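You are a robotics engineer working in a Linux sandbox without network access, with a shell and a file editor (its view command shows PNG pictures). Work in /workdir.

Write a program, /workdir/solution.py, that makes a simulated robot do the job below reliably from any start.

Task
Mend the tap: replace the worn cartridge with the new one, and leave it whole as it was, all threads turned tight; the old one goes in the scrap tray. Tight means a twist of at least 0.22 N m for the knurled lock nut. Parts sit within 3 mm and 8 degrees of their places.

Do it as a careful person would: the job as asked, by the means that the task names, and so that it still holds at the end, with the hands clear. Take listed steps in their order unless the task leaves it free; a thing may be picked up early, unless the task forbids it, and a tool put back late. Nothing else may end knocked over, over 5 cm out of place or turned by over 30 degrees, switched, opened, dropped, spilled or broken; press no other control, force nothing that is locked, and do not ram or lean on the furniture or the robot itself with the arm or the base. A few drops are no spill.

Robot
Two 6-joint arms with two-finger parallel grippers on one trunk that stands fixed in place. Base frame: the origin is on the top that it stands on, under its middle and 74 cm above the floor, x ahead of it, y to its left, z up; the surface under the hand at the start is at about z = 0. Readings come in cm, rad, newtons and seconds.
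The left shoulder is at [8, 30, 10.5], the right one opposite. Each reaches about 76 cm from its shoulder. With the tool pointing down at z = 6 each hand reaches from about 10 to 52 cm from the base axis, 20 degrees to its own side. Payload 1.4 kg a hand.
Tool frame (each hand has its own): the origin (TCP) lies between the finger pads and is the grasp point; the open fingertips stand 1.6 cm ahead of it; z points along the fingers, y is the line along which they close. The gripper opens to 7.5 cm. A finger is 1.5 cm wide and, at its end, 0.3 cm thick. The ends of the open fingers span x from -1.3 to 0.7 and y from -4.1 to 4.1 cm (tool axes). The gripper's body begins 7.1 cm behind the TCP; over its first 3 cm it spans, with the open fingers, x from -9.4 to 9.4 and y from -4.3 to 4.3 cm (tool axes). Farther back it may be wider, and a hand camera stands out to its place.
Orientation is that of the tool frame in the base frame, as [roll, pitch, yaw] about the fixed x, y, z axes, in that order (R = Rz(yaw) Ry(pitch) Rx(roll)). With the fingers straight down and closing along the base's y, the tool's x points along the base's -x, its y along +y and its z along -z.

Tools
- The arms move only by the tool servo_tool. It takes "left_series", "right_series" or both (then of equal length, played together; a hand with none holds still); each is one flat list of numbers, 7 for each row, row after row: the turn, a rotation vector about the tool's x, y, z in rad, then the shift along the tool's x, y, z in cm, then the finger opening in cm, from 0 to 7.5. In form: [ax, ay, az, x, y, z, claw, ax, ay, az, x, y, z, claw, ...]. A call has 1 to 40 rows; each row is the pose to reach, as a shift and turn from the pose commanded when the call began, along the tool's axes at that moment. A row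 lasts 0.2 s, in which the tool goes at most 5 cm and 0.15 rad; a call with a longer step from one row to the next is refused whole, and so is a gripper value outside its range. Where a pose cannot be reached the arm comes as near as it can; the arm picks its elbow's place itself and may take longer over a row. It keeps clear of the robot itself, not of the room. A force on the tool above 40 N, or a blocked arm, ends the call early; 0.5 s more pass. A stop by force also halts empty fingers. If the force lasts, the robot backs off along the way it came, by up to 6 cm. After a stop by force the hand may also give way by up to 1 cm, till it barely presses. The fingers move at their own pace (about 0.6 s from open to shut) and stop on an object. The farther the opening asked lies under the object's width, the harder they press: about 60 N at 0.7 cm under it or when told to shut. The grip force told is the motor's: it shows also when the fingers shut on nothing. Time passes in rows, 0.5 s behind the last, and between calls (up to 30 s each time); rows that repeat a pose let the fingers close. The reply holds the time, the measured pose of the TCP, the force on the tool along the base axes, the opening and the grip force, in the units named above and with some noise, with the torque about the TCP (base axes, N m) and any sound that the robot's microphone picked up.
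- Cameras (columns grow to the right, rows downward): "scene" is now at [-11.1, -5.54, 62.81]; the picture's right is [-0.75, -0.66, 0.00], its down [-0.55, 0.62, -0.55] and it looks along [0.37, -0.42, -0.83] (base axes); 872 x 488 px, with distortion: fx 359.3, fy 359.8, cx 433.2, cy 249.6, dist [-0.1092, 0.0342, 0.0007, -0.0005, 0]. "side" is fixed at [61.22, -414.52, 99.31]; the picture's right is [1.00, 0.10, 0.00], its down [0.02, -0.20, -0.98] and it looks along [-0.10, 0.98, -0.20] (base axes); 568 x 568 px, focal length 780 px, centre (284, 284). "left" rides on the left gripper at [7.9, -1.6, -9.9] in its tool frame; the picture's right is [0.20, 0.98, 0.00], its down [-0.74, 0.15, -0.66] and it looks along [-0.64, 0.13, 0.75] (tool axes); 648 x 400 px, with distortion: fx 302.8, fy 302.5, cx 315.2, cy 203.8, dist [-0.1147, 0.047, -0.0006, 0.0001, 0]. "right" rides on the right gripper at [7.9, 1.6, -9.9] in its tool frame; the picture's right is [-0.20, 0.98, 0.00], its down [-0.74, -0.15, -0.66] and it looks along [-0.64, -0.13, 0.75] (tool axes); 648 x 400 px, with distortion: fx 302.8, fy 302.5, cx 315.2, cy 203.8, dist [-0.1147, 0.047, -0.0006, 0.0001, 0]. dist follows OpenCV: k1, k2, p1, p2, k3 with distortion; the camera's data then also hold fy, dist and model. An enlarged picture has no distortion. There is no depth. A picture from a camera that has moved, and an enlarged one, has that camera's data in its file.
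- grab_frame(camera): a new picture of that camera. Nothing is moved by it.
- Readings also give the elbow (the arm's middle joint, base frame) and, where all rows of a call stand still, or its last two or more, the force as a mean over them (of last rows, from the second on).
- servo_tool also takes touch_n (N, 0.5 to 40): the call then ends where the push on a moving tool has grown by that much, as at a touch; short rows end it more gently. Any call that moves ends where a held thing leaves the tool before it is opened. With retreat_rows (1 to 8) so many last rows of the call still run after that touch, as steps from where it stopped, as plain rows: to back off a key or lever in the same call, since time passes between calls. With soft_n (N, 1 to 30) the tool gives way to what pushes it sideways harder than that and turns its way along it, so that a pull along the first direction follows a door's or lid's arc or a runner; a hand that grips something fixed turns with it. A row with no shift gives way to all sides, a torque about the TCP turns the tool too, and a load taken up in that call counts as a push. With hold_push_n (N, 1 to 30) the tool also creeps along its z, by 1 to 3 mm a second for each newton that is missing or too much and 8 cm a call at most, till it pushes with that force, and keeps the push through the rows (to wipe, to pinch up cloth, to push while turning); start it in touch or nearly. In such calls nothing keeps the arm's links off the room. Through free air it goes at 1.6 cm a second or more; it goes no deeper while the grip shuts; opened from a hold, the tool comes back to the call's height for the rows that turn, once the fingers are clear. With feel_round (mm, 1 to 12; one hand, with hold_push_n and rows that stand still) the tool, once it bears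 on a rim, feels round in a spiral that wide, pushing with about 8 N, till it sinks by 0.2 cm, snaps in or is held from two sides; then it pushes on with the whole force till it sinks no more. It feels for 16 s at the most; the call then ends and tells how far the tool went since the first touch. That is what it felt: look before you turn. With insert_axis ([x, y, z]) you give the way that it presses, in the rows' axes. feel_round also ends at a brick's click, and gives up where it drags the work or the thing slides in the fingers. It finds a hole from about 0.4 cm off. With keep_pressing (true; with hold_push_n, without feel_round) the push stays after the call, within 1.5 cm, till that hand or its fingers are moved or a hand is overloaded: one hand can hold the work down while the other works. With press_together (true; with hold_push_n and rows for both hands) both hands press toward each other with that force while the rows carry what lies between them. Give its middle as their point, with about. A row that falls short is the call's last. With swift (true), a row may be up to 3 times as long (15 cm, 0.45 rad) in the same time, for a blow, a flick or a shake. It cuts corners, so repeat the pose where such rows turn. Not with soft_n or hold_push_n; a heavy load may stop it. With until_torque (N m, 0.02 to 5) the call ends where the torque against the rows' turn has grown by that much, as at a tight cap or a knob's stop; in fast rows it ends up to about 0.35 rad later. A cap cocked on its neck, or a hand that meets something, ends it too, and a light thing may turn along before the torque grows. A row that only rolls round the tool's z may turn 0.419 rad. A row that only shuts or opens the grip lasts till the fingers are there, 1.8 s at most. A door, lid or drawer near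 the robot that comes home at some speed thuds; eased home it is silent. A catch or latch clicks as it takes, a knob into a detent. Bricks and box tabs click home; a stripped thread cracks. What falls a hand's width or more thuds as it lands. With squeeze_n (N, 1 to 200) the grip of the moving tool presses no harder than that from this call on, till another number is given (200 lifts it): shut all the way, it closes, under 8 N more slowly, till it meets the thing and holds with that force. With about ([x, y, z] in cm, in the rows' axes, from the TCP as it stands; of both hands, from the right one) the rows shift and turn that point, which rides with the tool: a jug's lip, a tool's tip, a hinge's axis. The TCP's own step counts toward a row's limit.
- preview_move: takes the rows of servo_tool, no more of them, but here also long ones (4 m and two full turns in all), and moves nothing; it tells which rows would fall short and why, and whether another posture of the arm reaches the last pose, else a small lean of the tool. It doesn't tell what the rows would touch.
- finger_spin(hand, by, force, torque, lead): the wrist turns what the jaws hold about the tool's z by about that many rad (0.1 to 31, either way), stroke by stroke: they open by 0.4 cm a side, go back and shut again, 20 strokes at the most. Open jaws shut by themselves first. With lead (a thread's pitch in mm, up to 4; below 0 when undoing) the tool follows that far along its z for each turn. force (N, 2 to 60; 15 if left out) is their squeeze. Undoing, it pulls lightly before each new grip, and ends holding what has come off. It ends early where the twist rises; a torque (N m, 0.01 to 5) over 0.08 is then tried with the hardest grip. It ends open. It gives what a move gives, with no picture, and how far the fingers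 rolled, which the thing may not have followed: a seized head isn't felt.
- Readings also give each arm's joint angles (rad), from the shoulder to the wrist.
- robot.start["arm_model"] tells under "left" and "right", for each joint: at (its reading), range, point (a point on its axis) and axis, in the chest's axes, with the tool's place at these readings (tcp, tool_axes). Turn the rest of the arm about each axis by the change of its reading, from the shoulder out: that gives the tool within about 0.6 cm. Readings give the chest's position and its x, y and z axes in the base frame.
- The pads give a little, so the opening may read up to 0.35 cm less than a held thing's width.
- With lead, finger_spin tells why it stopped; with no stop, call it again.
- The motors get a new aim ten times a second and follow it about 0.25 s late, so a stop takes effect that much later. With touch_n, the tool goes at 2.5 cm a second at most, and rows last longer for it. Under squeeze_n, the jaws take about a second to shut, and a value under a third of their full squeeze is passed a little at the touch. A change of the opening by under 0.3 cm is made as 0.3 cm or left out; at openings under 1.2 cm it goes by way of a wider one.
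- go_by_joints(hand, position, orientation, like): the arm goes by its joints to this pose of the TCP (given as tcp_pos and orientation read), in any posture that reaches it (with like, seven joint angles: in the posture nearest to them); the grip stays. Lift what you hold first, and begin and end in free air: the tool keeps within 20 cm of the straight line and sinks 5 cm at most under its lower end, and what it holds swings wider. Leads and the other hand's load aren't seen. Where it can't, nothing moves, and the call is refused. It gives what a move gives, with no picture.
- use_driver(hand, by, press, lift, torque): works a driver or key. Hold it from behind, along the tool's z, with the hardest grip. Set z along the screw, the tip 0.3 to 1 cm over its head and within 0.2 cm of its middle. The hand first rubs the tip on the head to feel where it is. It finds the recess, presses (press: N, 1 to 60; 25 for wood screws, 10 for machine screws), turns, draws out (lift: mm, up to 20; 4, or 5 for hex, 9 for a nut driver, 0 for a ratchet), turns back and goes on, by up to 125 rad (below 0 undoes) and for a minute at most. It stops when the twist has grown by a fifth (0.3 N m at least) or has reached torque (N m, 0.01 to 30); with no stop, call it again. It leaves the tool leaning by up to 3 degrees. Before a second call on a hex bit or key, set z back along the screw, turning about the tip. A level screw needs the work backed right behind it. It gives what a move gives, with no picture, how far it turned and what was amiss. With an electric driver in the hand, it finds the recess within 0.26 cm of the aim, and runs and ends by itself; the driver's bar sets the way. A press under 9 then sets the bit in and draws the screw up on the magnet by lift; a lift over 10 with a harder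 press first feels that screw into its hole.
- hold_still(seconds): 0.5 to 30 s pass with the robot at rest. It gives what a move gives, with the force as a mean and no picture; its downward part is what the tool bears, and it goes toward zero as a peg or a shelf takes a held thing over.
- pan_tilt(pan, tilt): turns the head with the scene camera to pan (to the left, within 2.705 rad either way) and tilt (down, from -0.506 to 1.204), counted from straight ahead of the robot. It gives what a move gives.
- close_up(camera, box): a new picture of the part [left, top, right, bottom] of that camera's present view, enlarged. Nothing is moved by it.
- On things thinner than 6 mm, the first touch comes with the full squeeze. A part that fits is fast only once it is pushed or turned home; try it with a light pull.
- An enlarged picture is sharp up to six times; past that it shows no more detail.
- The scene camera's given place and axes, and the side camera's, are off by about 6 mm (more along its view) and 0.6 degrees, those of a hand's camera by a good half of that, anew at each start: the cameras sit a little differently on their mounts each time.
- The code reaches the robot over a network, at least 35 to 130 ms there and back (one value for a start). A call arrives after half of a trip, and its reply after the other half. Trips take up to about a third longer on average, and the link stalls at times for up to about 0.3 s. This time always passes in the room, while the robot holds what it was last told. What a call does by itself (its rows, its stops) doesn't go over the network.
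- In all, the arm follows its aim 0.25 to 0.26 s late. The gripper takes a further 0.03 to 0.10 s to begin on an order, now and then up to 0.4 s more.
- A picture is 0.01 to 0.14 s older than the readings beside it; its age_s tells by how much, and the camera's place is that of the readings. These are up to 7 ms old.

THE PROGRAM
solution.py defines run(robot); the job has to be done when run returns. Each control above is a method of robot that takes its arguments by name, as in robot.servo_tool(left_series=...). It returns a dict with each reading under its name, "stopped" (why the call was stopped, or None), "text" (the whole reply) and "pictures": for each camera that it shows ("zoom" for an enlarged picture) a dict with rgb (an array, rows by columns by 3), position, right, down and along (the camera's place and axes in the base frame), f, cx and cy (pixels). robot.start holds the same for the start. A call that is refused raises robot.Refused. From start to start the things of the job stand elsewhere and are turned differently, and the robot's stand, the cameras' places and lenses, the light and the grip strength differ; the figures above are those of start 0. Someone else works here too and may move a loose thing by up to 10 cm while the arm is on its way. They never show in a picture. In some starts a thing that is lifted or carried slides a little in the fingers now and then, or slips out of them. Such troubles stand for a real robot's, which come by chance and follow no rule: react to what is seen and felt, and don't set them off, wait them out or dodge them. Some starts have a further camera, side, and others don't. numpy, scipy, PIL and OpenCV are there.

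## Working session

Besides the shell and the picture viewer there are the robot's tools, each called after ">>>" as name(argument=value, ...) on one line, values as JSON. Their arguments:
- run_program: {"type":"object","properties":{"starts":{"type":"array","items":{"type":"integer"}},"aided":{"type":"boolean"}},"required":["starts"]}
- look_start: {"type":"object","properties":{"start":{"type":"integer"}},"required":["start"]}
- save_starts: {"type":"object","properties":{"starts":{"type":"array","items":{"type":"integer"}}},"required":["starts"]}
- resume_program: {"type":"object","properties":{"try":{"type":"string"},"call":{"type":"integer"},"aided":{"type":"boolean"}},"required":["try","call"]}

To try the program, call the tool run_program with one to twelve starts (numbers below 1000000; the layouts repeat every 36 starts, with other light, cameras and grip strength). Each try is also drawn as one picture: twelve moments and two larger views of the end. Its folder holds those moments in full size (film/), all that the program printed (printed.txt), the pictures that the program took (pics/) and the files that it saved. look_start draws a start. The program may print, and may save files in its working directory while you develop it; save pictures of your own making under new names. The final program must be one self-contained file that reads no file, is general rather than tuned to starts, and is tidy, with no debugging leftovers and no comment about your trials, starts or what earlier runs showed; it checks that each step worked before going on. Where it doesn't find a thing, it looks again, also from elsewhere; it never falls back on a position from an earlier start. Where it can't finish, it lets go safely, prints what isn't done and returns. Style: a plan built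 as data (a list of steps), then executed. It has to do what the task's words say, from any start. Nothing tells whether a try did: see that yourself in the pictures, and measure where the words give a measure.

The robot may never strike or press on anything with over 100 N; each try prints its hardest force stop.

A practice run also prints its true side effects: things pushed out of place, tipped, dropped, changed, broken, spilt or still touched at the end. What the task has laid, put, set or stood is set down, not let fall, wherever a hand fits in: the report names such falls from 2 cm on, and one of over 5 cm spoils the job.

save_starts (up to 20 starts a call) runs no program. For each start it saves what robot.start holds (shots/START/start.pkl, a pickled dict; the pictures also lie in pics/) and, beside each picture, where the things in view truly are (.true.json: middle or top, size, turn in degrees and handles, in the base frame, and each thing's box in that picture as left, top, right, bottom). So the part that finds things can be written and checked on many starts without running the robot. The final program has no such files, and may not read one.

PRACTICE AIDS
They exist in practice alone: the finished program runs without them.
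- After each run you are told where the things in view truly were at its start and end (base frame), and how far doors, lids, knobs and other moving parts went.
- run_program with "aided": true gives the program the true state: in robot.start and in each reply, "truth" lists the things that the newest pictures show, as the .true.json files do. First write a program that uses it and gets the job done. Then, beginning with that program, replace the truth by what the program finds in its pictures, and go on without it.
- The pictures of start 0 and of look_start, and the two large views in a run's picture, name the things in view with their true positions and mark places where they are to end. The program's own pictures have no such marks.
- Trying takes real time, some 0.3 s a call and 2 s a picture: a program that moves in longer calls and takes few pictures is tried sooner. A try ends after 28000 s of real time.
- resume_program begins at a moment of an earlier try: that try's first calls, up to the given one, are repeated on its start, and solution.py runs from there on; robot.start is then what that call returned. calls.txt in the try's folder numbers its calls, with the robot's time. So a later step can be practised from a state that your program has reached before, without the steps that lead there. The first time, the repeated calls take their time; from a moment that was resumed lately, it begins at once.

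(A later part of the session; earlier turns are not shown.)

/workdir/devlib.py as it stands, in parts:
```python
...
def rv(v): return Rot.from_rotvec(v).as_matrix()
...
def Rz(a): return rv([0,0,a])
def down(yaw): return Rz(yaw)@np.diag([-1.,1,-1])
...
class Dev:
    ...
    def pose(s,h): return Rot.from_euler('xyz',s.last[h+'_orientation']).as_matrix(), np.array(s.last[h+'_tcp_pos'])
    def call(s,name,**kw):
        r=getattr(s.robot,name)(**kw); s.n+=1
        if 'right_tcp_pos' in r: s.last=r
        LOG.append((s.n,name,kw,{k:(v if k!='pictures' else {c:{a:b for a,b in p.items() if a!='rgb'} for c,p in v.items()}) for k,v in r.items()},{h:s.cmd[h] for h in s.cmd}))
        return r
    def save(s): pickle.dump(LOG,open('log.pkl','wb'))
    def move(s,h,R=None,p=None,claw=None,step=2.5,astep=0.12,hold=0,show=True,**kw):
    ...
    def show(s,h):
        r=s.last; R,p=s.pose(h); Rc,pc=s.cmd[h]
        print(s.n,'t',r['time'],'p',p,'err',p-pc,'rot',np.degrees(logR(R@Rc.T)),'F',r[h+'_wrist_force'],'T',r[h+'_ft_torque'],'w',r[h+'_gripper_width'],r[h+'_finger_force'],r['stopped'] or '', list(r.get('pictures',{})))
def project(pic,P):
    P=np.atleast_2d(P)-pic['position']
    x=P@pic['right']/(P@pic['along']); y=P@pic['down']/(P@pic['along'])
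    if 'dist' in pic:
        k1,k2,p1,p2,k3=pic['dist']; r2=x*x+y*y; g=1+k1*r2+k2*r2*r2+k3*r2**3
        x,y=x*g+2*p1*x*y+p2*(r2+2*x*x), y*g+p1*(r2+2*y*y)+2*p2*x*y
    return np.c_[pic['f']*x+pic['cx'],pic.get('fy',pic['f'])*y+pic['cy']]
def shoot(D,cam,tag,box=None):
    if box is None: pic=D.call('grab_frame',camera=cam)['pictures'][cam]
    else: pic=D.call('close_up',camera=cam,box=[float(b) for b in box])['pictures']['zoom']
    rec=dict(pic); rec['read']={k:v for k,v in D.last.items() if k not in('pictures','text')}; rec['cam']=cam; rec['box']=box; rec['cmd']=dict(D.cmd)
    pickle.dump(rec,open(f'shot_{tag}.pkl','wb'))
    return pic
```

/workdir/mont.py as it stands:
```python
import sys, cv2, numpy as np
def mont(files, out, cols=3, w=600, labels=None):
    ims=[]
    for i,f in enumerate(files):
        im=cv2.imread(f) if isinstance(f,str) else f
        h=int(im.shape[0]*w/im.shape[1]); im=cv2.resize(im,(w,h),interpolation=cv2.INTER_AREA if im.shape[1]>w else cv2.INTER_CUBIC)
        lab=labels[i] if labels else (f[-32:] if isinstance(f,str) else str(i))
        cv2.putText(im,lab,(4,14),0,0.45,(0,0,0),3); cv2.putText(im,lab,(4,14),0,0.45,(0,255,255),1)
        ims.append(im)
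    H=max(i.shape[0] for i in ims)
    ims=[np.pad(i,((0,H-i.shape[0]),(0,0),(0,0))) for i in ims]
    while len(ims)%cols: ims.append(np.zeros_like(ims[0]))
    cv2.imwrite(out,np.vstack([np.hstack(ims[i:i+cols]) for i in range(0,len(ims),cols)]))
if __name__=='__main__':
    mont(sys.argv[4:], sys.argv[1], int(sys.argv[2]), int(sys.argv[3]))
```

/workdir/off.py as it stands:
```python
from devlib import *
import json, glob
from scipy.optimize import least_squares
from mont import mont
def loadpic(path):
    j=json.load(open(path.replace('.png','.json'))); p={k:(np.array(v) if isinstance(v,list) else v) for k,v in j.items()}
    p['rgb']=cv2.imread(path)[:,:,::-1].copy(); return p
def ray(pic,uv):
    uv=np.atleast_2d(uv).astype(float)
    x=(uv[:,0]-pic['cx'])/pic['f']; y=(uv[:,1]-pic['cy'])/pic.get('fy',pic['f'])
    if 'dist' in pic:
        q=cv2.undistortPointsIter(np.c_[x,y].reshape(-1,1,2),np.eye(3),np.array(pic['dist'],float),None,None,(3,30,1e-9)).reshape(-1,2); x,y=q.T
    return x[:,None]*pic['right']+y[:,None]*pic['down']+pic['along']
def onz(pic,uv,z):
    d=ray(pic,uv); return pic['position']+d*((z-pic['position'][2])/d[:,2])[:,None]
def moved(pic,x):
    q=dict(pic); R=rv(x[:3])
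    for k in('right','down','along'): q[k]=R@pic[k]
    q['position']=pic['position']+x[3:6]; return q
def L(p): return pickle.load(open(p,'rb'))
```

View /workdir/view/a.png

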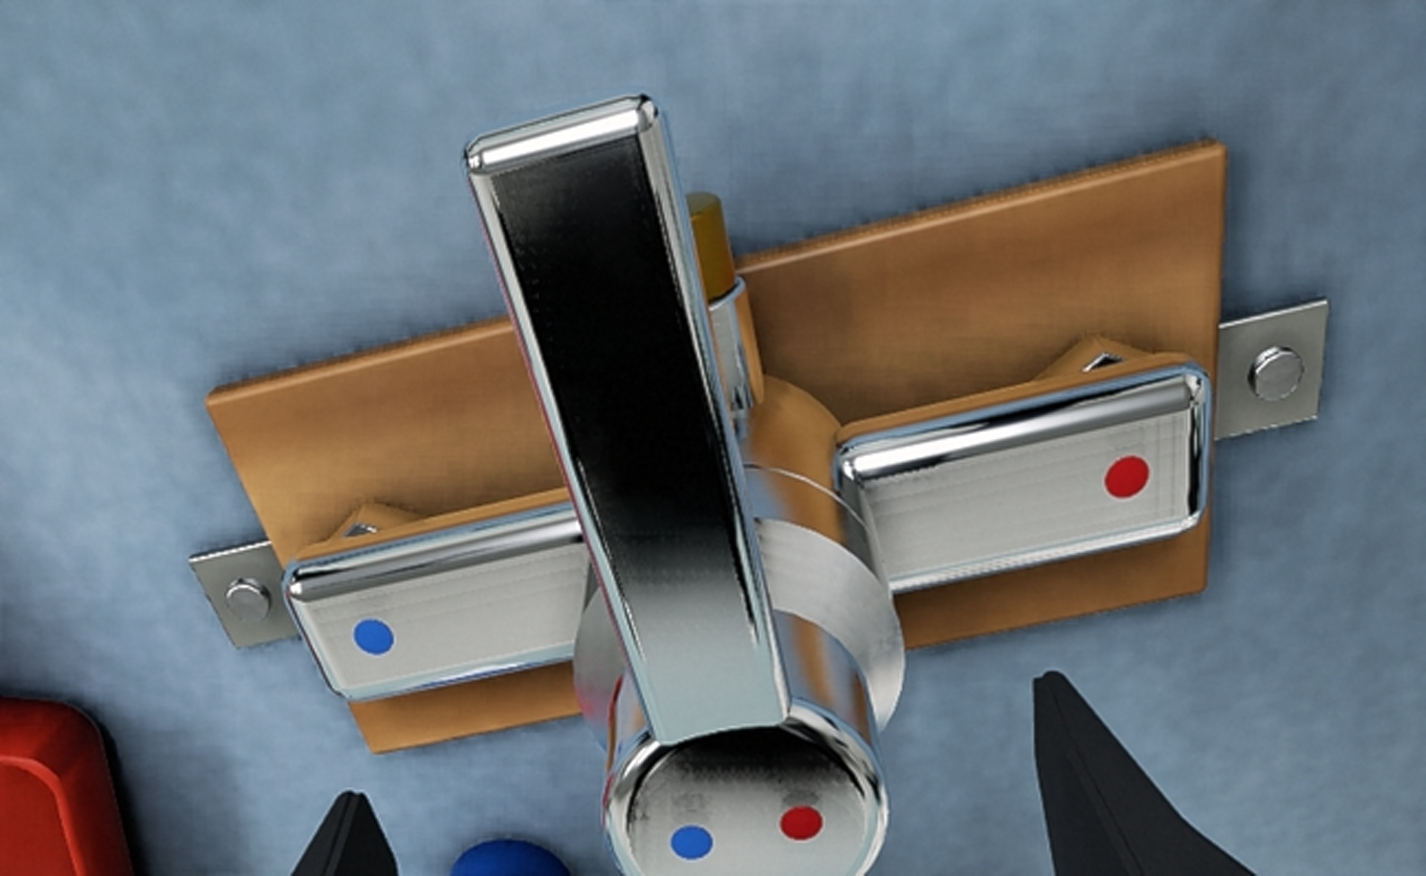

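```bash
cd /workdir; cat > ba.py <<'EOF'
from off import *
def sample(img,pts):
    sh=pts.shape[:-1]; p=pts.reshape(1,-1,2).astype(np.float32)
    return cv2.remap(img,p[...,0],p[...,1],cv2.INTER_LINEAR,borderMode=cv2.BORDER_CONSTANT,borderValue=np.nan).reshape(sh+img.shape[2:])
def dots(pic,kind):
    im=pic['rgb'].astype(np.float32); r,g,b=im[...,0],im[...,1],im[...,2]
    s=(r-g)/(r+g+30) if kind=='red' else (b-r)/(b+r+30)
    m=(s>(0.4 if kind=='red' else 0.38))
    n,lab,st,c=cv2.connectedComponentsWithStats(m.astype(np.uint8))
    out=[]
    for i in range(1,n):
        if 8<st[i,4]<1500:
            mm=cv2.dilate((lab==i).astype(np.uint8),np.ones((5,5)))>0
            d=(r-g) if kind=='red' else (b-r)
            w=np.clip(d/np.median(d[lab==i])*1.6-0.4,0,1)*mm
            ys,xs=np.nonzero(w); out.append([(xs*w[ys,xs]).sum()/w.sum(),(ys*w[ys,xs]).sum()/w.sum()])
    return np.array(out).reshape(-1,2)
def board_edges(g,C):
    # silhouette edges of the box as seen from C
    a,b,h=g[:3]; E=[]
    cs=[(a,b),(-a,b),(-a,-b),(a,-b)]; ns=[(0,1),(-1,0),(0,-1),(1,0)]
    for i in range(4):
        p,q=np.array(cs[i]),np.array(cs[(i+1)%4]); n=np.array(ns[i])
        z=0 if (C[:2]-p)@n>0 else h
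        E.append((np.r_[p,z],np.r_[q,z],np.r_[n,0]))
    return E
def measure(pic,g,T,w):
    im=pic['rgb'].astype(np.float32); sig=im[...,0]-im[...,2]
    out=[]
    for k,(p,q,n) in enumerate(board_edges(g,pic['position']-T)):
        t=np.linspace(.04,.96,int(np.linalg.norm(p-q)*3)); P=p+t[:,None]*(q-p)+T
        u=project(pic,P); tan=project(pic,P+0.01*(q-p))-u; nn=np.c_[tan[:,1],-tan[:,0]]; nn/=np.linalg.norm(nn,axis=1)[:,None]
        nn*=np.sign(((project(pic,P+0.1*n)-u)*nn).sum(1))[:,None]
        s=np.arange(-w-4,w+4.01,.5); pr=sample(sig,u[:,None]+s[None,:,None]*nn[:,None])
        for i in range(len(t)):
            v=pr[i]
            if np.isnan(v).any(): continue
            d=v[:-4]-v[4:]; j=6+np.argmax(d[6:-6]); 
            a_,b_=v[j-4:j-1].mean(),v[j+6:j+9].mean()
            if a_<25 or b_>-8: continue
            seg=v[j-2:j+7]; x=s[j-2]-.25+.5*np.clip((seg-b_)/(a_-b_),-.2,1.2).sum()
            out.append((k,*(u[i]+x*nn[i])))
    return np.array(out).reshape(-1,3)
def dotpts(g): return np.array([[0,g[3],g[4]],[0,-g[3],g[4]],[g[7],g[5],g[6]],[g[7],-g[5],g[6]]])
def resid(pic,g,T,em,dm):
    E=board_edges(g,pic['position']-T); r=[]
    for k,(p,q,n) in enumerate(E):
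        m=em[em[:,0]==k]
        if len(m):
            d=ray(pic,m[:,1:]); N=np.cross(p+T-pic['position'],q-p); N/=np.linalg.norm(N); N*=np.sign(N@n)
            r.append(d@N*pic['f']*.4)
    u=project(pic,dotpts(g)+T)
    for k,uv in dm: r.append((u[k]-uv)*2)
    return np.concatenate(r) if r else np.zeros(0)
def match(pic,g,T,w):
    u=project(pic,dotpts(g)+T); D={'red':dots(pic,'red'),'blue':dots(pic,'blue')}; dm=[]
    for k in range(4):
        c=D['red' if k%2==0 else 'blue']
        if len(c):
            e=np.linalg.norm(c-u[k],axis=1)
            if e.min()<w: dm.append((k,c[e.argmin()]))
    return dm
def fit1(pic,g,T,x=None):
    x=np.zeros(6) if x is None else x
    for w in (20,8,3,2):
        q=moved(pic,x); em=measure(q,g,T,w); dm=match(q,g,T,w*1.5)
        r=least_squares(lambda x:np.r_[resid(moved(pic,x),g,T,em,dm),x[:3]/.1,x[3:]/2],x,loss='cauchy',f_scale=w/8); x=r.x
    return x,em,dm
if __name__=='__main__':
    T=np.array([23.5,-10,0]); g=np.array([4.5,10,1.0,7.5,4.3,.8,13.2,0])
    pics=[L(f'runs/004_start0/shot_{t}.pkl') for t in [f'a{i}' for i in range(8)]+['z0']]
    X=[None]*len(pics)
    for it in range(2):
        F=[fit1(p,g,T,x) for p,x in zip(pics,X)]
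        def f(v):
            return np.concatenate([resid(moved(p,v[8+6*i:14+6*i]),v[:8],T,F[i][1],F[i][2]) for i,p in enumerate(pics)]+[[100*(v[1]-10)]])
        r=least_squares(f,np.r_[g,np.concatenate([q[0] for q in F])],loss='cauchy',f_scale=.3); g=r.x[:8]; X=r.x[8:].reshape(-1,6)
        print(np.round(g,3).tolist(),np.median(abs(r.fun)))
    ims=[]
    for p,x,q in zip(pics,X,F):
        tcp=np.array(p['read']['right_tcp_pos']); tt=rv(x[:3])@(tcp-p['position'])+p['position']+x[3:]
        print(np.array(p['read']['right_joint angles']),'rot',np.degrees(x[:3]),'cam',x[3:],'tcp',tt-tcp,len(q[1]),len(q[2]))
        im=cv2.resize(p['rgb'][:,:,::-1],None,fx=1,fy=1).copy()
        for m in q[1]: cv2.circle(im,(int(m[1]),int(m[2])),1,(0,255,0),-1)
        for k,m in q[2]: cv2.circle(im,(int(m[0]),int(m[1])),7,(0,255,255),1)
        ims.append(im)
    mont(ims,'view/a.png',3,648)
    for i in range(12):
      for t in 'bc':
        p=L(f'runs/004_start0/shot_{t}{i}.pkl'); x,em,dm=fit1(p,g,T,X[-1])
        tcp=np.array(p['read']['right_tcp_pos']); tt=rv(x[:3])@(tcp-p['position'])+p['position']+x[3:]
        print(t,i,'cmd',p['cmd']['right'][1],'read',tcp,'true',tt,'d',tt-tcp,np.degrees(x[:3]))
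EOF
python3 ba.py
```

```text
[4.491, 10.0, 0.451, 7.516, 3.347, 0.801, 11.96, -0.004] 0.029747135330955687
[4.497, 10.0, 0.44, 7.518, 3.332, 0.8, 11.976, -0.031] 0.025990674325050322
[0.74 0.1  0.   1.57 1.48 1.56 0.73] rot [-0.55 -0.11 -0.58] cam [-0.28 -0.01 -0.37] tcp [-0.28 -0.18 -0.34] 99 4
[ 0.85 -0.01  0.    1.68  1.48  1.56  0.84] rot [-0.79 -0.18 -0.69] cam [-0.28 -0.01 -0.48] tcp [-0.27 -0.25 -0.43] 101 4
[0.85 0.01 0.   1.66 1.48 1.56 0.01] rot [-0.59 -0.05 -0.8 ] cam [-0.27 -0.13 -0.34] tcp [-0.19 -0.33 -0.38] 99 4
[ 0.89  0.03  0.    1.64  1.48  1.56 -0.68] rot [-0.65  0.11 -0.84] cam [-0.14 -0.24 -0.33] tcp [-0.04 -0.38 -0.42] 77 3
[ 0.93 -0.01  0.    1.68  1.48  1.56 -1.37] rot [-0.71  0.27 -0.96] cam [-0.02 -0.25 -0.44] tcp [ 0.05 -0.31 -0.51] 81 4
[ 0.81 -0.03  0.    1.7   1.48  1.56  1.6 ] rot [-0.85 -0.04 -0.76] cam [-0.11  0.03 -0.52] tcp [-0.2  -0.17 -0.42] 83 4
[ 0.87 -0.23  0.    1.86  1.5   1.56  0.88] rot [-0.78 -0.35 -0.93] cam [-0.24  0.05 -0.49] tcp [-0.21 -0.21 -0.42] 105 3
[1.06 0.01 0.   1.66 1.47 1.56 1.05] rot [-1.07 -0.3  -0.83] cam [-0.23 -0.02 -0.61] tcp [-0.2  -0.32 -0.53] 92 3
[0.8  0.02 0.   1.65 1.47 1.57 0.82] rot [-0.72 -0.15 -0.8 ] cam [-0.3  -0.01 -0.45] tcp [-0.3  -0.25 -0.41] 106 4
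b 0 cmd [ 21.1 -10.   16.5] read [20.83 -9.99 16.41] true [ 20.51 -10.17  16.03] d [-0.32 -0.18 -0.38] [-0.66 -0.16 -0.57]
c 0 cmd [ 21.1 -10.   16.5] read [20.84 -9.98 16.42] true [ 20.52 -10.17  16.05] d [-0.32 -0.19 -0.37] [-0.66 -0.16 -0.57]
b 1 cmd [ 21.2 -10.   16.5] read [21.07 -9.9  16.42] true [ 20.76 -10.09  16.03] d [-0.31 -0.19 -0.39] [-0.67 -0.17 -0.57]
c 1 cmd [ 21.2 -10.   16.5] read [21.09 -9.88 16.44] true [ 20.8  -10.08  16.06] d [-0.29 -0.2  -0.38] [-0.67 -0.15 -0.6 ]
b 2 cmd [ 21.3 -10.   16.5] read [21.16 -9.95 16.46] true [ 20.87 -10.13  16.1 ] d [-0.29 -0.18 -0.36] [-0.66 -0.16 -0.57]
c 2 cmd [ 21.3 -10.   16.5] read [21.18 -9.95 16.47] true [ 20.89 -10.13  16.12] d [-0.29 -0.18 -0.35] [-0.66 -0.17 -0.58]
b 3 cmd [ 21.2 -10.   16.5] read [21.12 -9.9  16.46] true [ 20.87 -10.12  16.12] d [-0.25 -0.22 -0.34] [-0.65 -0.17 -0.75]
c 3 cmd [ 21.2 -10.   16.5] read [21.12 -9.9  16.45] true [ 20.87 -10.12  16.09] d [-0.25 -0.22 -0.36] [-0.65 -0.17 -0.75]
b 4 cmd [ 21.1 -10.   16.5] read [21.08 -9.87 16.45] true [ 20.88 -10.12  16.08] d [-0.2  -0.25 -0.37] [-0.66 -0.18 -0.85]
c 4 cmd [ 21.1 -10.   16.5] read [21.09 -9.86 16.46] true [ 20.89 -10.11  16.1 ] d [-0.2  -0.25 -0.36] [-0.64 -0.18 -0.85]
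b 5 cmd [ 21.  -10.   16.5] read [20.98 -9.83 16.45] true [ 20.79 -10.1   16.04] d [-0.19 -0.27 -0.41] [-0.69 -0.12 -0.85]
c 5 cmd [ 21.  -10.   16.5] read [20.97 -9.83 16.45] true [ 20.78 -10.1   16.04] d [-0.19 -0.27 -0.41] [-0.7  -0.12 -0.85]
b 6 cmd [21.  -9.9 16.5] read [20.95 -9.81 16.44] true [ 20.76 -10.09  16.03] d [-0.19 -0.28 -0.41] [-0.69 -0.14 -0.84]
c 6 cmd [21.  -9.9 16.5] read [20.95 -9.8  16.45] true [ 20.75 -10.08  16.05] d [-0.2  -0.28 -0.4 ] [-0.69 -0.16 -0.83]
b 7 cmd [21.  -9.8 16.5] read [20.95 -9.8  16.45] true [ 20.75 -10.07  16.05] d [-0.2  -0.27 -0.4 ] [-0.69 -0.15 -0.83]
c 7 cmd [21.  -9.8 16.5] read [20.96 -9.8  16.45] true [ 20.76 -10.08  16.04] d [-0.2  -0.28 -0.41] [-0.68 -0.14 -0.83]
b 8 cmd [21.  -9.7 16.5] read [20.97 -9.73 16.44] true [ 20.77 -10.01  16.07] d [-0.2  -0.28 -0.37] [-0.67 -0.19 -0.83]
c 8 cmd [21.  -9.7 16.5] read [20.96 -9.72 16.45] true [ 20.78 -10.    16.08] d [-0.18 -0.28 -0.37] [-0.67 -0.17 -0.82]
b 9 cmd [21.  -9.8 16.5] read [20.96 -9.73 16.46] true [20.77 -9.99 16.08] d [-0.19 -0.26 -0.38] [-0.68 -0.16 -0.8 ]
c 9 cmd [21.  -9.8 16.5] read [20.96 -9.74 16.46] true [ 20.76 -10.    16.08] d [-0.2  -0.26 -0.38] [-0.68 -0.17 -0.78]
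b 10 cmd [21.  -9.9 16.5] read [21.01 -9.82 16.47] true [ 20.72 -10.    16.06] d [-0.29 -0.18 -0.41] [-0.68 -0.18 -0.56]
c 10 cmd [21.  -9.9 16.5] read [21.01 -9.83 16.47] true [ 20.72 -10.01  16.07] d [-0.29 -0.18 -0.4 ] [-0.67 -0.19 -0.56]
b 11 cmd [ 21.  -10.   16.5] read [21.06 -9.89 16.45] true [ 20.73 -10.05  16.06] d [-0.33 -0.16 -0.39] [-0.68 -0.17 -0.56]
c 11 cmd [ 21.  -10.   16.5] read [21.06 -9.9  16.46] true [ 20.75 -10.07  16.07] d [-0.31 -0.17 -0.39] [-0.67 -0.13 -0.58]
```

```bash
cd /workdir
python3 - <<'EOF'
src=open('/workdir/off.py').read(); ba=open('/workdir/ba.py').read()
a=src[src.index('def ray'):src.index('def L(p)')]
b=ba[ba.index('def sample'):ba.index("if __name__")]
open('/workdir/deveye.py','w').write("from scipy.optimize import least_squares\n"+a+b+'''
G=np.array([4.5,10,0.44,7.518,3.332,.8,11.976,0])
class Eye:
    def __init__(s,D,h,T):
        s.D,s.h,s.T=D,h,np.array([T[0],T[1],0.3]); s.x=np.zeros(6); s.Rw=np.eye(3); s.d=np.zeros(3)
    def look(s,tag):
        pic=shoot(s.D,s.h,tag); s.x,em,dm=fit1(pic,G,s.T,s.x)
        R,p=s.D.pose(s.h); s.Rw=rv(s.x[:3]); tt=s.Rw@(p-pic['position'])+pic['position']+s.x[3:]; s.d=tt-p
        print('  look',tag,'true',tt,'d',s.d,'rot',np.degrees(s.x[:3]),'tilt',np.degrees((s.Rw@R)[:2,2]),len(em),len(dm))
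    def go(s,R,p,n=1,**kw):
        D,h=s.D,s.h
        r=D.move(h,s.Rw.T@R,np.array(p)-s.d,hold=2,**kw)
        for k in r:
            if 'reach' in k: print('   !!',k,r[k]); D.cmd[h]=D.pose(h)
        return r
def truth(D,*names):
    for o in D.last.get('truth',[]):
        if any(n in o['name'] for n in names) and 'carton' not in o['name']: print('    TRUTH',{k:v for k,v in o.items()})
def extra(r):
    print('    TEXT',[l for l in r['text'].split('\\n') if not l.startswith(('left_','right_','time','chest','head'))])
''')
EOF
cat > exp.py <<'EOF'
def run(robot):
    D=Dev(robot); h='right'; T=np.array([23.5,-10,0]); E=Eye(D,h,T)
    D.call('pan_tilt',pan=-0.3,tilt=1.0)
    D.move(h,down(0.3),[33,-22,16.5])
    D.move(h,down(0.0),[22,-10,16.5],hold=2)
    E.look('a')
    E.go(down(0),T+[0,0,16],claw=6)
    E.go(down(0),T+[0,0,11.6]); E.look('b')
    E.go(down(0),T+[0,0,11.6]); E.look('c')
    shoot(D,h,'c_z',[220,60,420,260])
    r=D.move(h,claw=0,hold=3); extra(r); E.look('d')
    for i in range(8):
        r=D.move(h,p=D.cmd[h][1]+[0,0,.5]); extra(r)
    E.look('e'); truth(D,'lever','dome','ring','nut','worn')
    shoot(D,h,'e_z',[220,0,420,260])
    shoot(D,'scene','e_s')
    E.go(down(0),[23.5,-25,15.5])
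    shoot(D,'scene','f_s')
    r=D.move(h,down(-1.2),[14,-20,15.5]); extra(r)
    r=D.move(h,p=[14,-20,5]); extra(r)
    r=D.move(h,p=[14,-20,1],step=.2,touch_n=6); extra(r)
    D.cmd[h]=D.pose(h)
    shoot(D,h,'g')
    D.move(h,claw=6,hold=3)
    shoot(D,h,'h'); truth(D,'lever','dome','ring','nut','worn')
    D.move(h,p=[14,-20,14])
    D.move(h,down(0),[22,-10,15],hold=2)
    E.look('i'); truth(D,'lever','dome','ring','nut','worn')
    shoot(D,h,'i_z',[220,60,420,220])
    shoot(D,'scene','i_s')
    D.save()
EOF
cat > mk.sh <<'EOF'
cat devlib.py deveye.py exp.py > solution.py
EOF
sh mk.sh; cat > last.sh <<'EOF'
ls -d /workdir/runs/* | tail -1
EOF
```

```text
(no output)
```

>>> run_program(starts=[0], aided=true)

```text
start 0: the program ran to its end; ended at 39 s after 36 calls; force stops 0; side effects: none; picture: runs/005_start0/film.png
truly, at the start (base frame, cm): new cartridge middle [33.4, -18.2, 3.8], turned 48.0 degrees; chrome dome cover middle [23.5, -10.0, 7.5], turned -90.0 degrees; tap lever middle [19.9, -10.0, 11.3], turned -90.0 degrees; scrap tray top [28.3, -34.1, 0.4], turned -109.0 degrees; scrap tray middle [28.3, -34.1, 1.4], turned -109.0 degrees; shower head carton middle [50.0, 42.0, 4.0], turned -99.0 degrees; cartridge carton middle [58.0, -41.0, 4.8], turned -99.0 degrees; leaflet middle [53.1, 3.1, 13.3], turned -79.0 degrees; shower hose carton middle [52.0, -62.0, 3.0], turned -99.0 degrees
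truly, at the end (base frame, cm): new cartridge middle [33.4, -18.2, 3.8], turned 48.0 degrees; red heat limit ring middle [23.5, -10.0, 7.9], turned -90.0 degrees; chrome dome cover middle [23.5, -10.0, 7.5], turned -90.0 degrees; tap lever middle [14.6, -18.6, 1.9], turned -138.0 degrees; worn cartridge middle [23.5, -10.0, 7.4], turned -90.0 degrees; scrap tray top [28.3, -34.1, 0.4], turned -109.0 degrees; shower head carton middle [50.0, 42.0, 4.0], turned -99.0 degrees; scrap tray middle [28.3, -34.1, 1.4], turned -109.0 degrees; leaflet middle [53.1, 3.1, 13.3], turned -79.0 degrees
 a turn about the tool's z of: [0.0, -2.967]"]
27 t 27.1 p [ 16.71 -21.52   5.08] err [ 2.71 -1.52  0.08] rot [ 0.1   0.92 22.14] F [-0.7, 1.8, -0.1] T [0.03, 0.07, -0.02] w 4.11 59.2  []
    TEXT ["right joints allow a turn about the tool's z of: [0.698, -1.222]"]
28 t 30.8 p [ 17.14 -21.34   2.44] err [ 3.14 -1.34  1.44] rot [ 0.32  0.24 22.25] F [-3.1, -1.5, 3.2] T [0.01, -0.17, -0.05] w 4.11 60.0 stopped in row 15 (right hand): the force on the tool changed by as much as was asked; the commanded pose now lies on the row's line, as far along as the tool got []
    TEXT ["right joints allow a turn about the tool's z of: [0.698, -1.222]", "stopped in row 15 (right hand): the force on the tool changed by as much as was asked; the commanded pose now lies on the row's line, as far along as the tool got"]
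30 t 33.4 p [ 16.69 -21.61   2.53] err [-0.45 -0.27  0.09] rot [-0.79  0.83  0.24] F [-0.9, -0.8, 4.5] T [0.01, -0.07, -0.03] w 5.98 0.0  []
    TRUTH {'name': 'red heat limit ring', 'centre': [23.5, -10.0, 7.9], 'size': [3.4, 3.4, 0.9], 'yaw': -90.0, 'tilt': 0, 'foot_top_z': [7.4, 8.3]}
    TRUTH {'name': 'chrome dome cover', 'centre': [23.5, -10.0, 7.5], 'size': [5.6, 5.6, 3.3], 'yaw': -90.0, 'tilt': 0, 'foot_top_z': [5.8, 9.1]}
    TRUTH {'name': 'tap lever', 'centre': [14.6, -18.6, 1.9], 'size': [4.2, 11.4, 3.8], 'yaw': -138.0, 'tilt': 0, 'foot_top_z': [0.0, 3.8]}
    TRUTH {'name': 'worn cartridge', 'centre': [23.5, -10.0, 7.4], 'size': [4.1, 3.5, 7.6], 'yaw': -90.0, 'tilt': 0, 'foot_top_z': [3.6, 11.2]}
32 t 35.2 p [ 14.25 -19.96  13.68] err [ 0.25  0.04 -0.32] rot [ 0.38 -1.31  0.4 ] F [1.7, -0.3, -2.2] T [0.02, -0.03, 0.03] w 6.01 0.1  []
33 t 37.6 p [ 21.95 -10.11  15.06] err [-0.05 -0.11  0.06] rot [ 0.43 -0.06 -0.49] F [-3.2, -3.1, -2.8] T [0.05, 0.02, -0.06] w 6.01 0.1  []
  look i true [ 21.75 -10.43  15.01] d [-0.2  -0.32 -0.05] rot [-0.53 -0.08 -0.9 ] tilt [ 0.15 -0.09] 116 2
    TRUTH {'name': 'red heat limit ring', 'centre': [23.5, -10.0, 7.9], 'size': [3.4, 3.4, 0.9], 'yaw': -90.0, 'tilt': 0, 'foot_top_z': [7.4, 8.3]}
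    TRUTH {'name': 'chrome dome cover', 'centre': [23.5, -10.0, 7.5], 'size': [5.6, 5.6, 3.3], 'yaw': -90.0, 'tilt': 0, 'foot_top_z': [5.8, 9.1]}
    TRUTH {'name': 'tap lever', 'centre': [14.6, -18.6, 1.9], 'size': [4.2, 11.4, 3.8], 'yaw': -138.0, 'tilt': 0, 'foot_top_z': [0.0, 3.8]}
    TRUTH {'name': 'worn cartridge', 'centre': [23.5, -10.0, 7.4], 'size': [4.1, 3.5, 7.6], 'yaw': -90.0, 'tilt': 0, 'foot_top_z': [3.6, 11.2]}
```

```bash
cd /workdir; d=$(sh last.sh); grep -v "TEXT \[\"right joints allow[^,]*,[^,]*$" $d/printed.txt | cut -c1-260 | head -24; cat > shots.py <<'EOF'
import sys,glob,pickle,os
from mont import mont
d=sorted(glob.glob('/workdir/runs/*'))[-1] if sys.argv[1]=='-' else glob.glob(f'/workdir/runs/{sys.argv[1]}*')[0]
tags=sys.argv[4:]
mont([pickle.load(open(f'{d}/shot_{t}.pkl','rb'))['rgb'][:,:,::-1].copy() for t in tags],'/workdir/view/a.png',int(sys.argv[2]),int(sys.argv[3]),tags)
EOF
python3 shots.py - 3 600 c c_z d e e_z g h i i_z
```

```text
2 t 3.3 p [ 33.19 -22.12  16.44] err [ 0.19 -0.12 -0.06] rot [ 0.58  0.18 -0.37] F [5.4, 1.7, 2.8] T [0.07, 0.0, -0.01] w 7.49 0.1  []
3 t 5.7 p [ 21.77 -10.2   16.51] err [-0.23 -0.2   0.01] rot [0.03 0.46 0.49] F [3.5, 2.6, 3.1] T [0.02, 0.08, 0.03] w 7.49 0.1  []
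  look a true [ 21.54 -10.39  16.45] d [-0.23 -0.19 -0.06] rot [-0.66  0.09 -0.63] tilt [-0.55 -0.62] 113 4
5 t 7.3 p [ 23.61 -10.06  15.94] err [-0.12 -0.25 -0.12] rot [-0.17  0.21 -0.42] F [-2.0, 0.4, -0.4] T [-0.04, 0.03, -0.03] w 6.01 0.1  []
6 t 8.8 p [23.74 -9.86 11.71] err [ 0.01 -0.05  0.05] rot [-0.05  0.1  -0.31] F [0.4, 0.3, 2.3] T [-0.01, 0.0, -0.05] w 6.01 0.0  []
  look b true [ 23.52 -10.15  11.68] d [-0.22 -0.29 -0.03] rot [-0.66 -0.   -0.66] tilt [ 0.   -0.06] 90 4
8 t 10.5 p [23.69 -9.75 11.66] err [-0.03 -0.04  0.03] rot [-0.06 -0.   -0.17] F [-2.1, -2.5, -0.5] T [0.02, 0.07, -0.04] w 6.01 0.1  []
  look c true [ 23.55 -10.12  11.63] d [-0.14 -0.37 -0.03] rot [-0.66  0.02 -0.83] tilt [-0.02 -0.05] 90 4
11 t 12.7 p [23.68 -9.76 11.66] err [-0.04 -0.05  0.03] rot [-0.17  0.11 -0.05] F [-4.2, -4.4, -0.3] T [0.41, -0.17, -0.03] w 4.11 59.7  []
  look d true [ 23.56 -10.12  11.62] d [-0.12 -0.36 -0.04] rot [-0.64  0.01 -0.85] tilt [-0.13 -0.15] 90 4
13 t 13.9 p [23.7  -9.75 11.93] err [-0.02 -0.04 -0.2 ] rot [-0.29  0.17 -0.05] F [-1.8, -2.2, -3.6] T [0.03, -0.04, 0.02] w 4.11 60.1  []
    TEXT ["right joints allow a turn about the tool's z of: [1.222, -2.967]", 'heard: pop']
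14 t 14.8 p [23.72 -9.73 12.49] err [ 0.   -0.02 -0.14] rot [-0.29  0.11 -0.05] F [-2.9, -4.3, -4.5] T [0.01, -0.02, 0.02] w 4.11 60.1  []
15 t 15.6 p [23.72 -9.73 13.06] err [ 0.   -0.02 -0.07] rot [-0.29  0.11  0.06] F [-1.9, -2.1, -4.3] T [0.04, 0.0, 0.02] w 4.11 60.3  []
16 t 16.4 p [23.77 -9.68 13.52] err [ 0.05  0.03 -0.11] rot [-0.17 -0.    0.06] F [-2.4, -2.3, -4.2] T [0.03, -0.02, 0.03] w 4.11 59.7  []
17 t 17.3 p [23.88 -9.59 14.02] err [ 0.16  0.12 -0.11] rot [ 0.06 -0.29  0.06] F [-1.9, -2.0, -3.6] T [0.04, -0.03, 0.01] w 4.11 60.0  []
18 t 18.1 p [23.88 -9.6  14.48] err [ 0.16  0.11 -0.15] rot [ 0.12 -0.4   0.  ] F [-1.7, -2.1, -4.3] T [0.07, -0.06, 0.01] w 4.11 59.5  []
19 t 19.0 p [23.93 -9.55 15.06] err [ 0.21  0.16 -0.07] rot [ 0.24 -0.51  0.  ] F [-3.2, -4.8, -3.6] T [0.04, -0.04, 0.06] w 4.11 59.5  []
20 t 19.9 p [23.83 -9.63 15.47] err [ 0.11  0.08 -0.16] rot [ 0.06 -0.29  0.12] F [-0.3, -2.1, -3.3] T [0.06, -0.07, 0.02] w 4.11 59.6  []
  look e true [23.69 -9.9  15.37] d [-0.14 -0.27 -0.1 ] rot [-0.62 -0.21 -0.8 ] tilt [0.49 0.1 ] 80 2
    TRUTH {'name': 'chrome dome cover', 'centre': [23.5, -10.0, 7.5], 'size': [5.6, 5.6, 3.3], 'yaw': -90.0, 'tilt': 0, 'foot_top_z': [5.8, 9.1]}
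    TRUTH {'name': 'tap lever', 'centre': [20.1, -9.8, 15.0], 'size': [4.2, 11.4, 3.8], 'yaw': -90.0, 'tilt': 1, 'foot_top_z': [13.0, 17.0]}
24 t 23.0 p [ 24.03 -24.81  15.57] err [ 0.39 -0.08 -0.03] rot [-0.3  -0.61 -0.48] F [2.8, 1.1, 1.3] T [-0.03, -0.04, -0.03] w 4.11 59.9  []
26 t 25.4 p [ 17.3  -21.33  15.32] err [ 3.3  -1.33 -0.18] rot [ 0.43 -0.45 23.23] F [2.8, -0.6, 0.6] T [0.05, -0.05, 0.01] w 4.11 59.5  []
```

View /workdir/view/a.png

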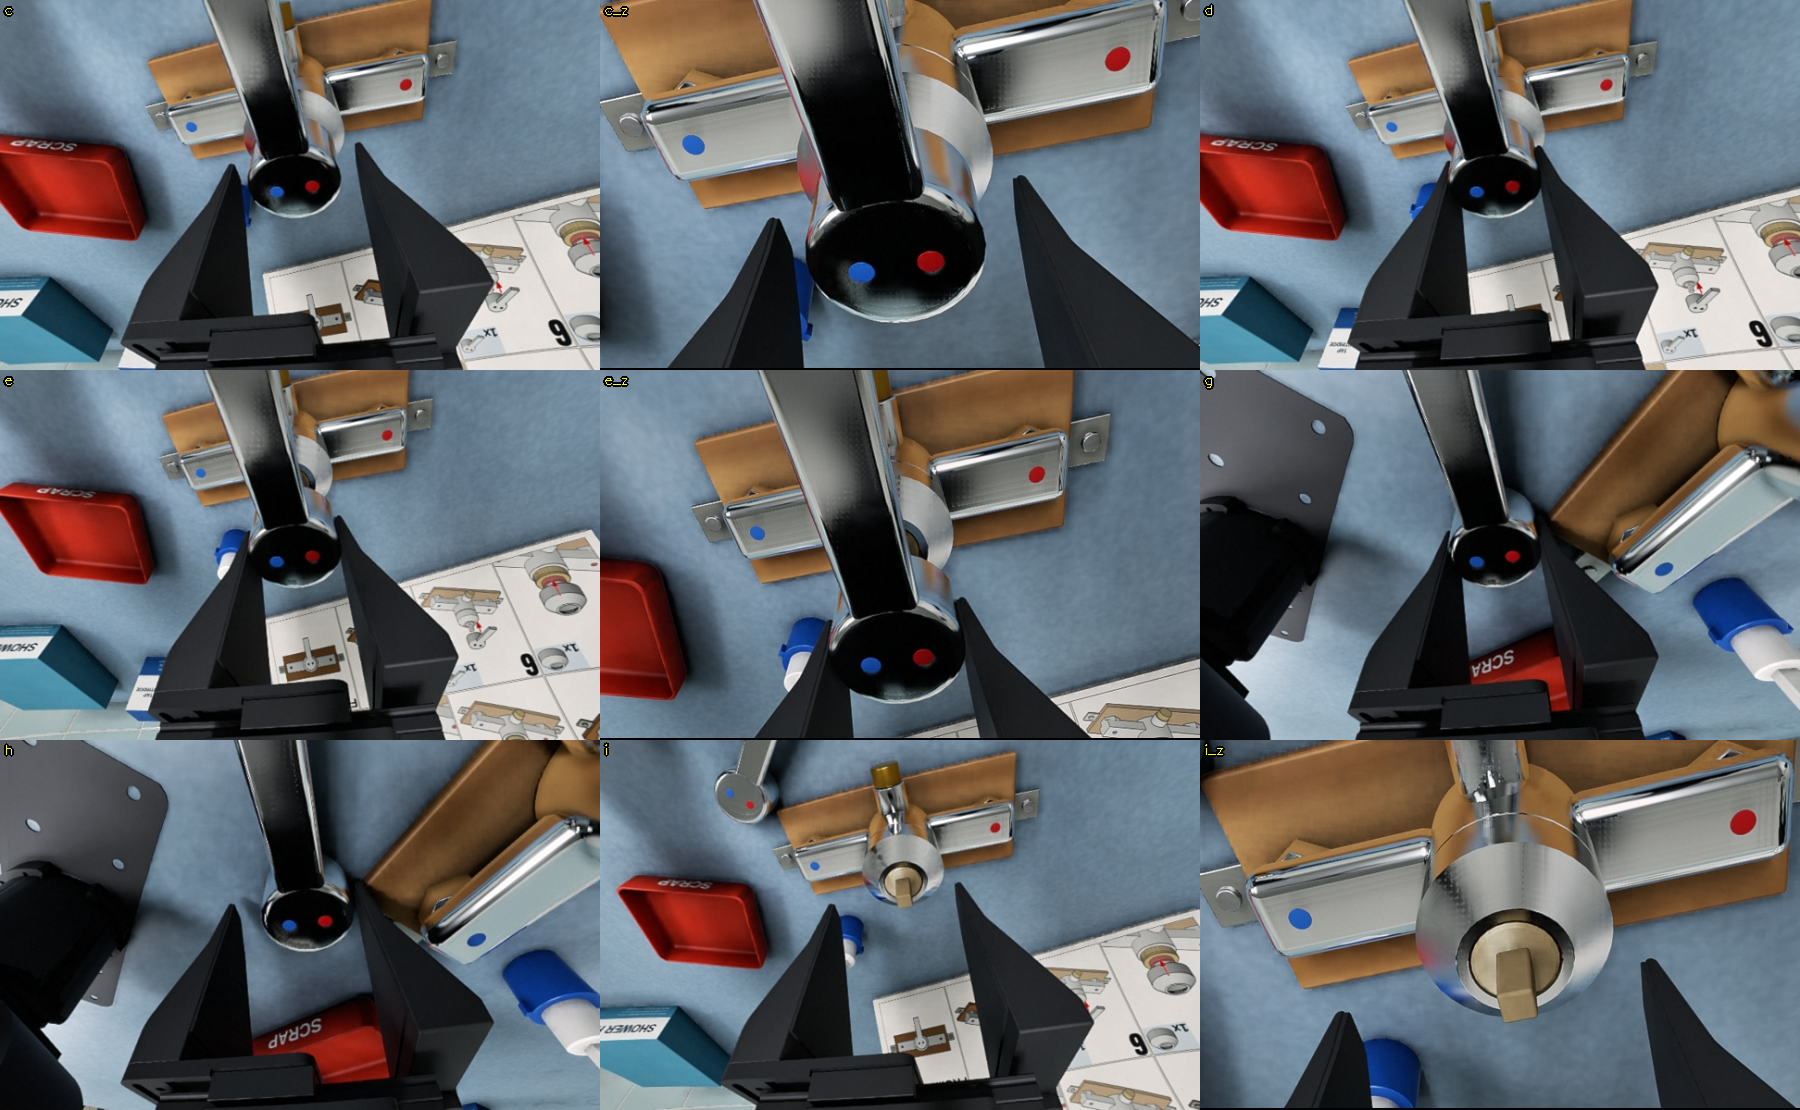

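```bash
cd /workdir; cat > exp.py <<'EOF'
def run(robot):
    D=Dev(robot); h='right'; T=np.array([23.5,-10,0]); E=Eye(D,h,T)
    E.look('a')
    E.go(down(0.3),T+[0,0,13],claw=7)
    E.go(down(0.3),T+[0,0,7.8]); E.look('b')
    E.go(down(0.3),T+[0,0,7.8]); E.look('c')
    shoot(D,h,'c_z',[220,60,420,260])
    r=D.move(h,claw=0,hold=3); extra(r); E.look('d')
    for i in range(4):
        r=D.move(h,Rz(0.3)@D.cmd[h][0]); E.look('e'); truth(D,'dome')
    r=D.move(h,claw=6.6,hold=3)
    E.go(down(0.3),T+[0,0,7.8]); E.look('f')
    r=D.call('finger_spin',hand=h,by=-3.0,force=30,lead=-1.5); D.show(h); extra(r)
    D.cmd[h]=D.pose(h); E.look('g'); truth(D,'dome')
    r=D.call('finger_spin',hand=h,by=-20.0,force=30,lead=-1.5); D.show(h); extra(r)
    D.cmd[h]=D.pose(h); E.look('h'); truth(D,'dome')
    D.save()
EOF
sed -i 's/^def extra(r):/def extra(r):\n    t=[l for l in r["text"].split("\\n") if not l.startswith(("left_","right_","time","chest","head","right joints allow","left joints allow","stopped"))]\n    if t: print("    TEXT",t)\n    return/' deveye.py; sh mk.sh
```

```text
(no output)
```

>>> resume_program(try="005_start0", call=33, aided=true)

```text
start 0: the program ran to its end; ended at 142 s after 24 calls; force stops 0; side effects: none; picture: runs/006_start0/film.png
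truly, at the start (base frame, cm): new cartridge middle [33.4, -18.2, 3.8], turned 48.0 degrees; chrome dome cover middle [23.5, -10.0, 7.5], turned -90.0 degrees; tap lever middle [19.9, -10.0, 11.3], turned -90.0 degrees; scrap tray top [28.3, -34.1, 0.4], turned -109.0 degrees; scrap tray middle [28.3, -34.1, 1.4], turned -109.0 degrees; shower head carton middle [50.0, 42.0, 4.0], turned -99.0 degrees; cartridge carton middle [58.0, -41.0, 4.8], turned -99.0 degrees; leaflet middle [53.1, 3.1, 13.3], turned -79.0 degrees; shower hose carton middle [52.0, -62.0, 3.0], turned -99.0 degrees
truly, at the end (base frame, cm): new cartridge middle [33.4, -18.2, 3.8], turned 48.0 degrees; red heat limit ring middle [23.5, -10.0, 7.9], turned -90.0 degrees; chrome dome cover middle [23.5, -10.0, 7.6], turned -15.0 degrees; tap lever middle [14.6, -18.6, 1.9], turned -138.0 degrees; worn cartridge middle [23.5, -10.0, 7.4], turned -90.0 degrees; scrap tray top [28.3, -34.1, 0.4], turned -109.0 degrees; shower head carton middle [50.0, 42.0, 4.0], turned -99.0 degrees; scrap tray middle [28.3, -34.1, 1.4], turned -109.0 degrees; leaflet middle [53.1, 3.1, 13.3], turned -79.0 degrees
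top_z': [5.8, 9.1]}
12 t 48.5 p [23.66 -9.51  7.91] err [-0.03  0.14  0.05] rot [-0.7  -0.79 -4.9 ] F [0.1, 2.4, -0.4] T [-0.09, -0.04, -0.02] w 5.38 60.1  []
  look e true [ 23.69 -10.06   7.77] d [ 0.03 -0.55 -0.14] rot [-0.68 -0.21 -1.46] tilt [ 0.56 -0.87] 85 1
    TRUTH {'name': 'chrome dome cover', 'centre': [23.5, -10.1, 7.5], 'size': [5.6, 5.6, 3.3], 'yaw': -63.0, 'tilt': 0, 'foot_top_z': [5.8, 9.2]}
14 t 50.0 p [23.61 -9.42  7.91] err [-0.08  0.23  0.05] rot [-0.22 -0.87 -5.59] F [0.3, 4.4, 3.1] T [-0.06, -0.59, -0.77] w 5.38 60.5  []
  look e true [23.69 -9.99  7.73] d [ 0.08 -0.57 -0.18] rot [-0.65 -0.24 -1.35] tilt [ 0.55 -0.49] 80 1
    TRUTH {'name': 'chrome dome cover', 'centre': [23.5, -10.0, 7.5], 'size': [5.6, 5.6, 3.3], 'yaw': -47.0, 'tilt': 0, 'foot_top_z': [5.8, 9.2]}
16 t 51.5 p [23.49 -9.34  7.89] err [-0.2   0.31  0.03] rot [ 0.31 -0.93 -8.68] F [3.2, 4.1, 6.7] T [0.16, -0.08, -1.43] w 5.41 59.4  []
  look e true [23.69 -9.89  7.71] d [ 0.2  -0.55 -0.18] rot [-0.68  0.   -1.57] tilt [ 0.32 -0.18] 65 1
    TRUTH {'name': 'chrome dome cover', 'centre': [23.5, -10.0, 7.5], 'size': [5.6, 5.6, 3.3], 'yaw': -35.0, 'tilt': 0, 'foot_top_z': [5.8, 9.1]}
18 t 53.4 p [23.95 -9.5   7.83] err [ 0.26  0.15 -0.03] rot [ 0.04 -0.77 -0.26] F [-0.4, 1.4, 1.7] T [0.02, -0.08, -0.07] w 6.6 0.0  []
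19 t 56.5 p [23.3  -9.42  7.96] err [-0.    0.03 -0.02] rot [-0.62 -0.29  1.04] F [-1.1, -0.3, -1.3] T [0.01, 0.03, 0.06] w 6.6 0.1  []
  look f true [23.12 -9.81  7.85] d [-0.18 -0.39 -0.11] rot [-0.75 -0.12 -0.56] tilt [ 0.39 -0.69] 100 2
21 t 79.8 p [23.25 -9.95  8.06] err [-0.05 -0.5   0.08] rot [-0.88 -0.1   3.97] F [-0.5, -0.2, -0.1] T [0.01, -0.06, 0.02] w 5.41 59.3 it has come off its thread and is still held []
    TEXT ['heard: pop', 'fingers rolled: -0.035', 'strokes: 2']
  look g true [ 23.11 -10.33   7.96] d [-0.14 -0.38 -0.1 ] rot [-0.74 -0.1  -0.72] tilt [ 0.17 -0.93] 97 2
    TRUTH {'name': 'chrome dome cover', 'centre': [23.5, -10.0, 7.6], 'size': [5.6, 5.6, 3.3], 'yaw': -28.0, 'tilt': 0, 'foot_top_z': [5.9, 9.2]}
23 t 141.6 p [23.44 -9.58  8.58] err [0.19 0.37 0.52] rot [  0.29   0.01 137.45] F [-0.4, -0.5, 1.1] T [-0.03, 0.0, 0.03] w 7.49 0.1  []
    TEXT ['fingers rolled: -6.65', 'strokes: 4']
  look h true [23.53 -9.85  8.2 ] d [ 0.09 -0.27 -0.38] rot [-0.98  0.07 -0.76] tilt [-0.22 -0.71] 43 2
    TRUTH {'name': 'chrome dome cover', 'centre': [23.5, -10.0, 7.6], 'size': [5.6, 5.6, 3.3], 'yaw': -15.0, 'tilt': 0, 'foot_top_z': [5.9, 9.2]}
```

```bash
cd /workdir; d=$(sh last.sh); cut -c1-260 $d/printed.txt | head -12; python3 shots.py - 3 600 c c_z d e g h
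```

```text
  look a true [ 21.76 -10.42  14.98] d [-0.2  -0.32 -0.06] rot [-0.53 -0.09 -0.89] tilt [ 0.21 -0.16] 114 2
2 t 39.9 p [23.58 -9.73 13.12] err [-0.12 -0.05  0.06] rot [-0.5   0.1  -0.17] F [-4.0, -4.5, -2.2] T [-0.01, 0.03, -0.04] w 6.99 0.0  []
3 t 41.5 p [23.8  -9.67  7.88] err [0.1  0.01 0.02] rot [-0.42  0.06 -0.11] F [-0.5, 1.1, 3.0] T [0.02, 0.06, -0.07] w 6.99 0.1  []
  look b true [ 23.61 -10.02   7.82] d [-0.19 -0.35 -0.06] rot [-0.68 -0.07 -0.63] tilt [-0.09 -0.58] 99 2
5 t 43.2 p [23.77 -9.67  7.87] err [ 0.08 -0.02  0.01] rot [-0.52  0.1   0.26] F [0.6, 1.5, 1.7] T [0.0, 0.06, -0.02] w 6.99 0.1  []
  look c true [ 23.6  -10.03   7.8 ] d [-0.17 -0.36 -0.07] rot [-0.74 -0.07 -0.69] tilt [-0.11 -0.58] 99 2
8 t 45.3 p [23.8  -9.75  7.82] err [ 0.11 -0.1  -0.04] rot [-0.56 -0.15  0.15] F [-5.2, -2.8, -0.1] T [-0.15, -0.23, 0.05] w 5.36 60.5  []
  look d true [ 23.61 -10.1    7.73] d [-0.19 -0.35 -0.09] rot [-0.73 -0.13 -0.6 ] tilt [ 0.21 -0.61] 102 2
10 t 46.9 p [23.59 -9.5   7.85] err [-0.1   0.15 -0.01] rot [-1.04 -0.31 -9.99] F [-0.4, -10.9, 0.2] T [1.16, 0.42, -1.85] w 5.36 59.9  []
  look e true [ 23.62 -10.08   7.75] d [ 0.03 -0.58 -0.1 ] rot [-0.83 -0.14 -1.93] tilt [ 0.17 -1.22] 93 2
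    TRUTH {'name': 'chrome dome cover', 'centre': [23.5, -10.0, 7.5], 'size': [5.6, 5.6, 3.3], 'yaw': -84.0, 'tilt': 0, 'foot_top_z': [5.8, 9.1]}
12 t 48.5 p [23.66 -9.51  7.91] err [-0.03  0.14  0.05] rot [-0.7  -0.79 -4.9 ] F [0.1, 2.4, -0.4] T [-0.09, -0.04, -0.02] w 5.38 60.1  []
```

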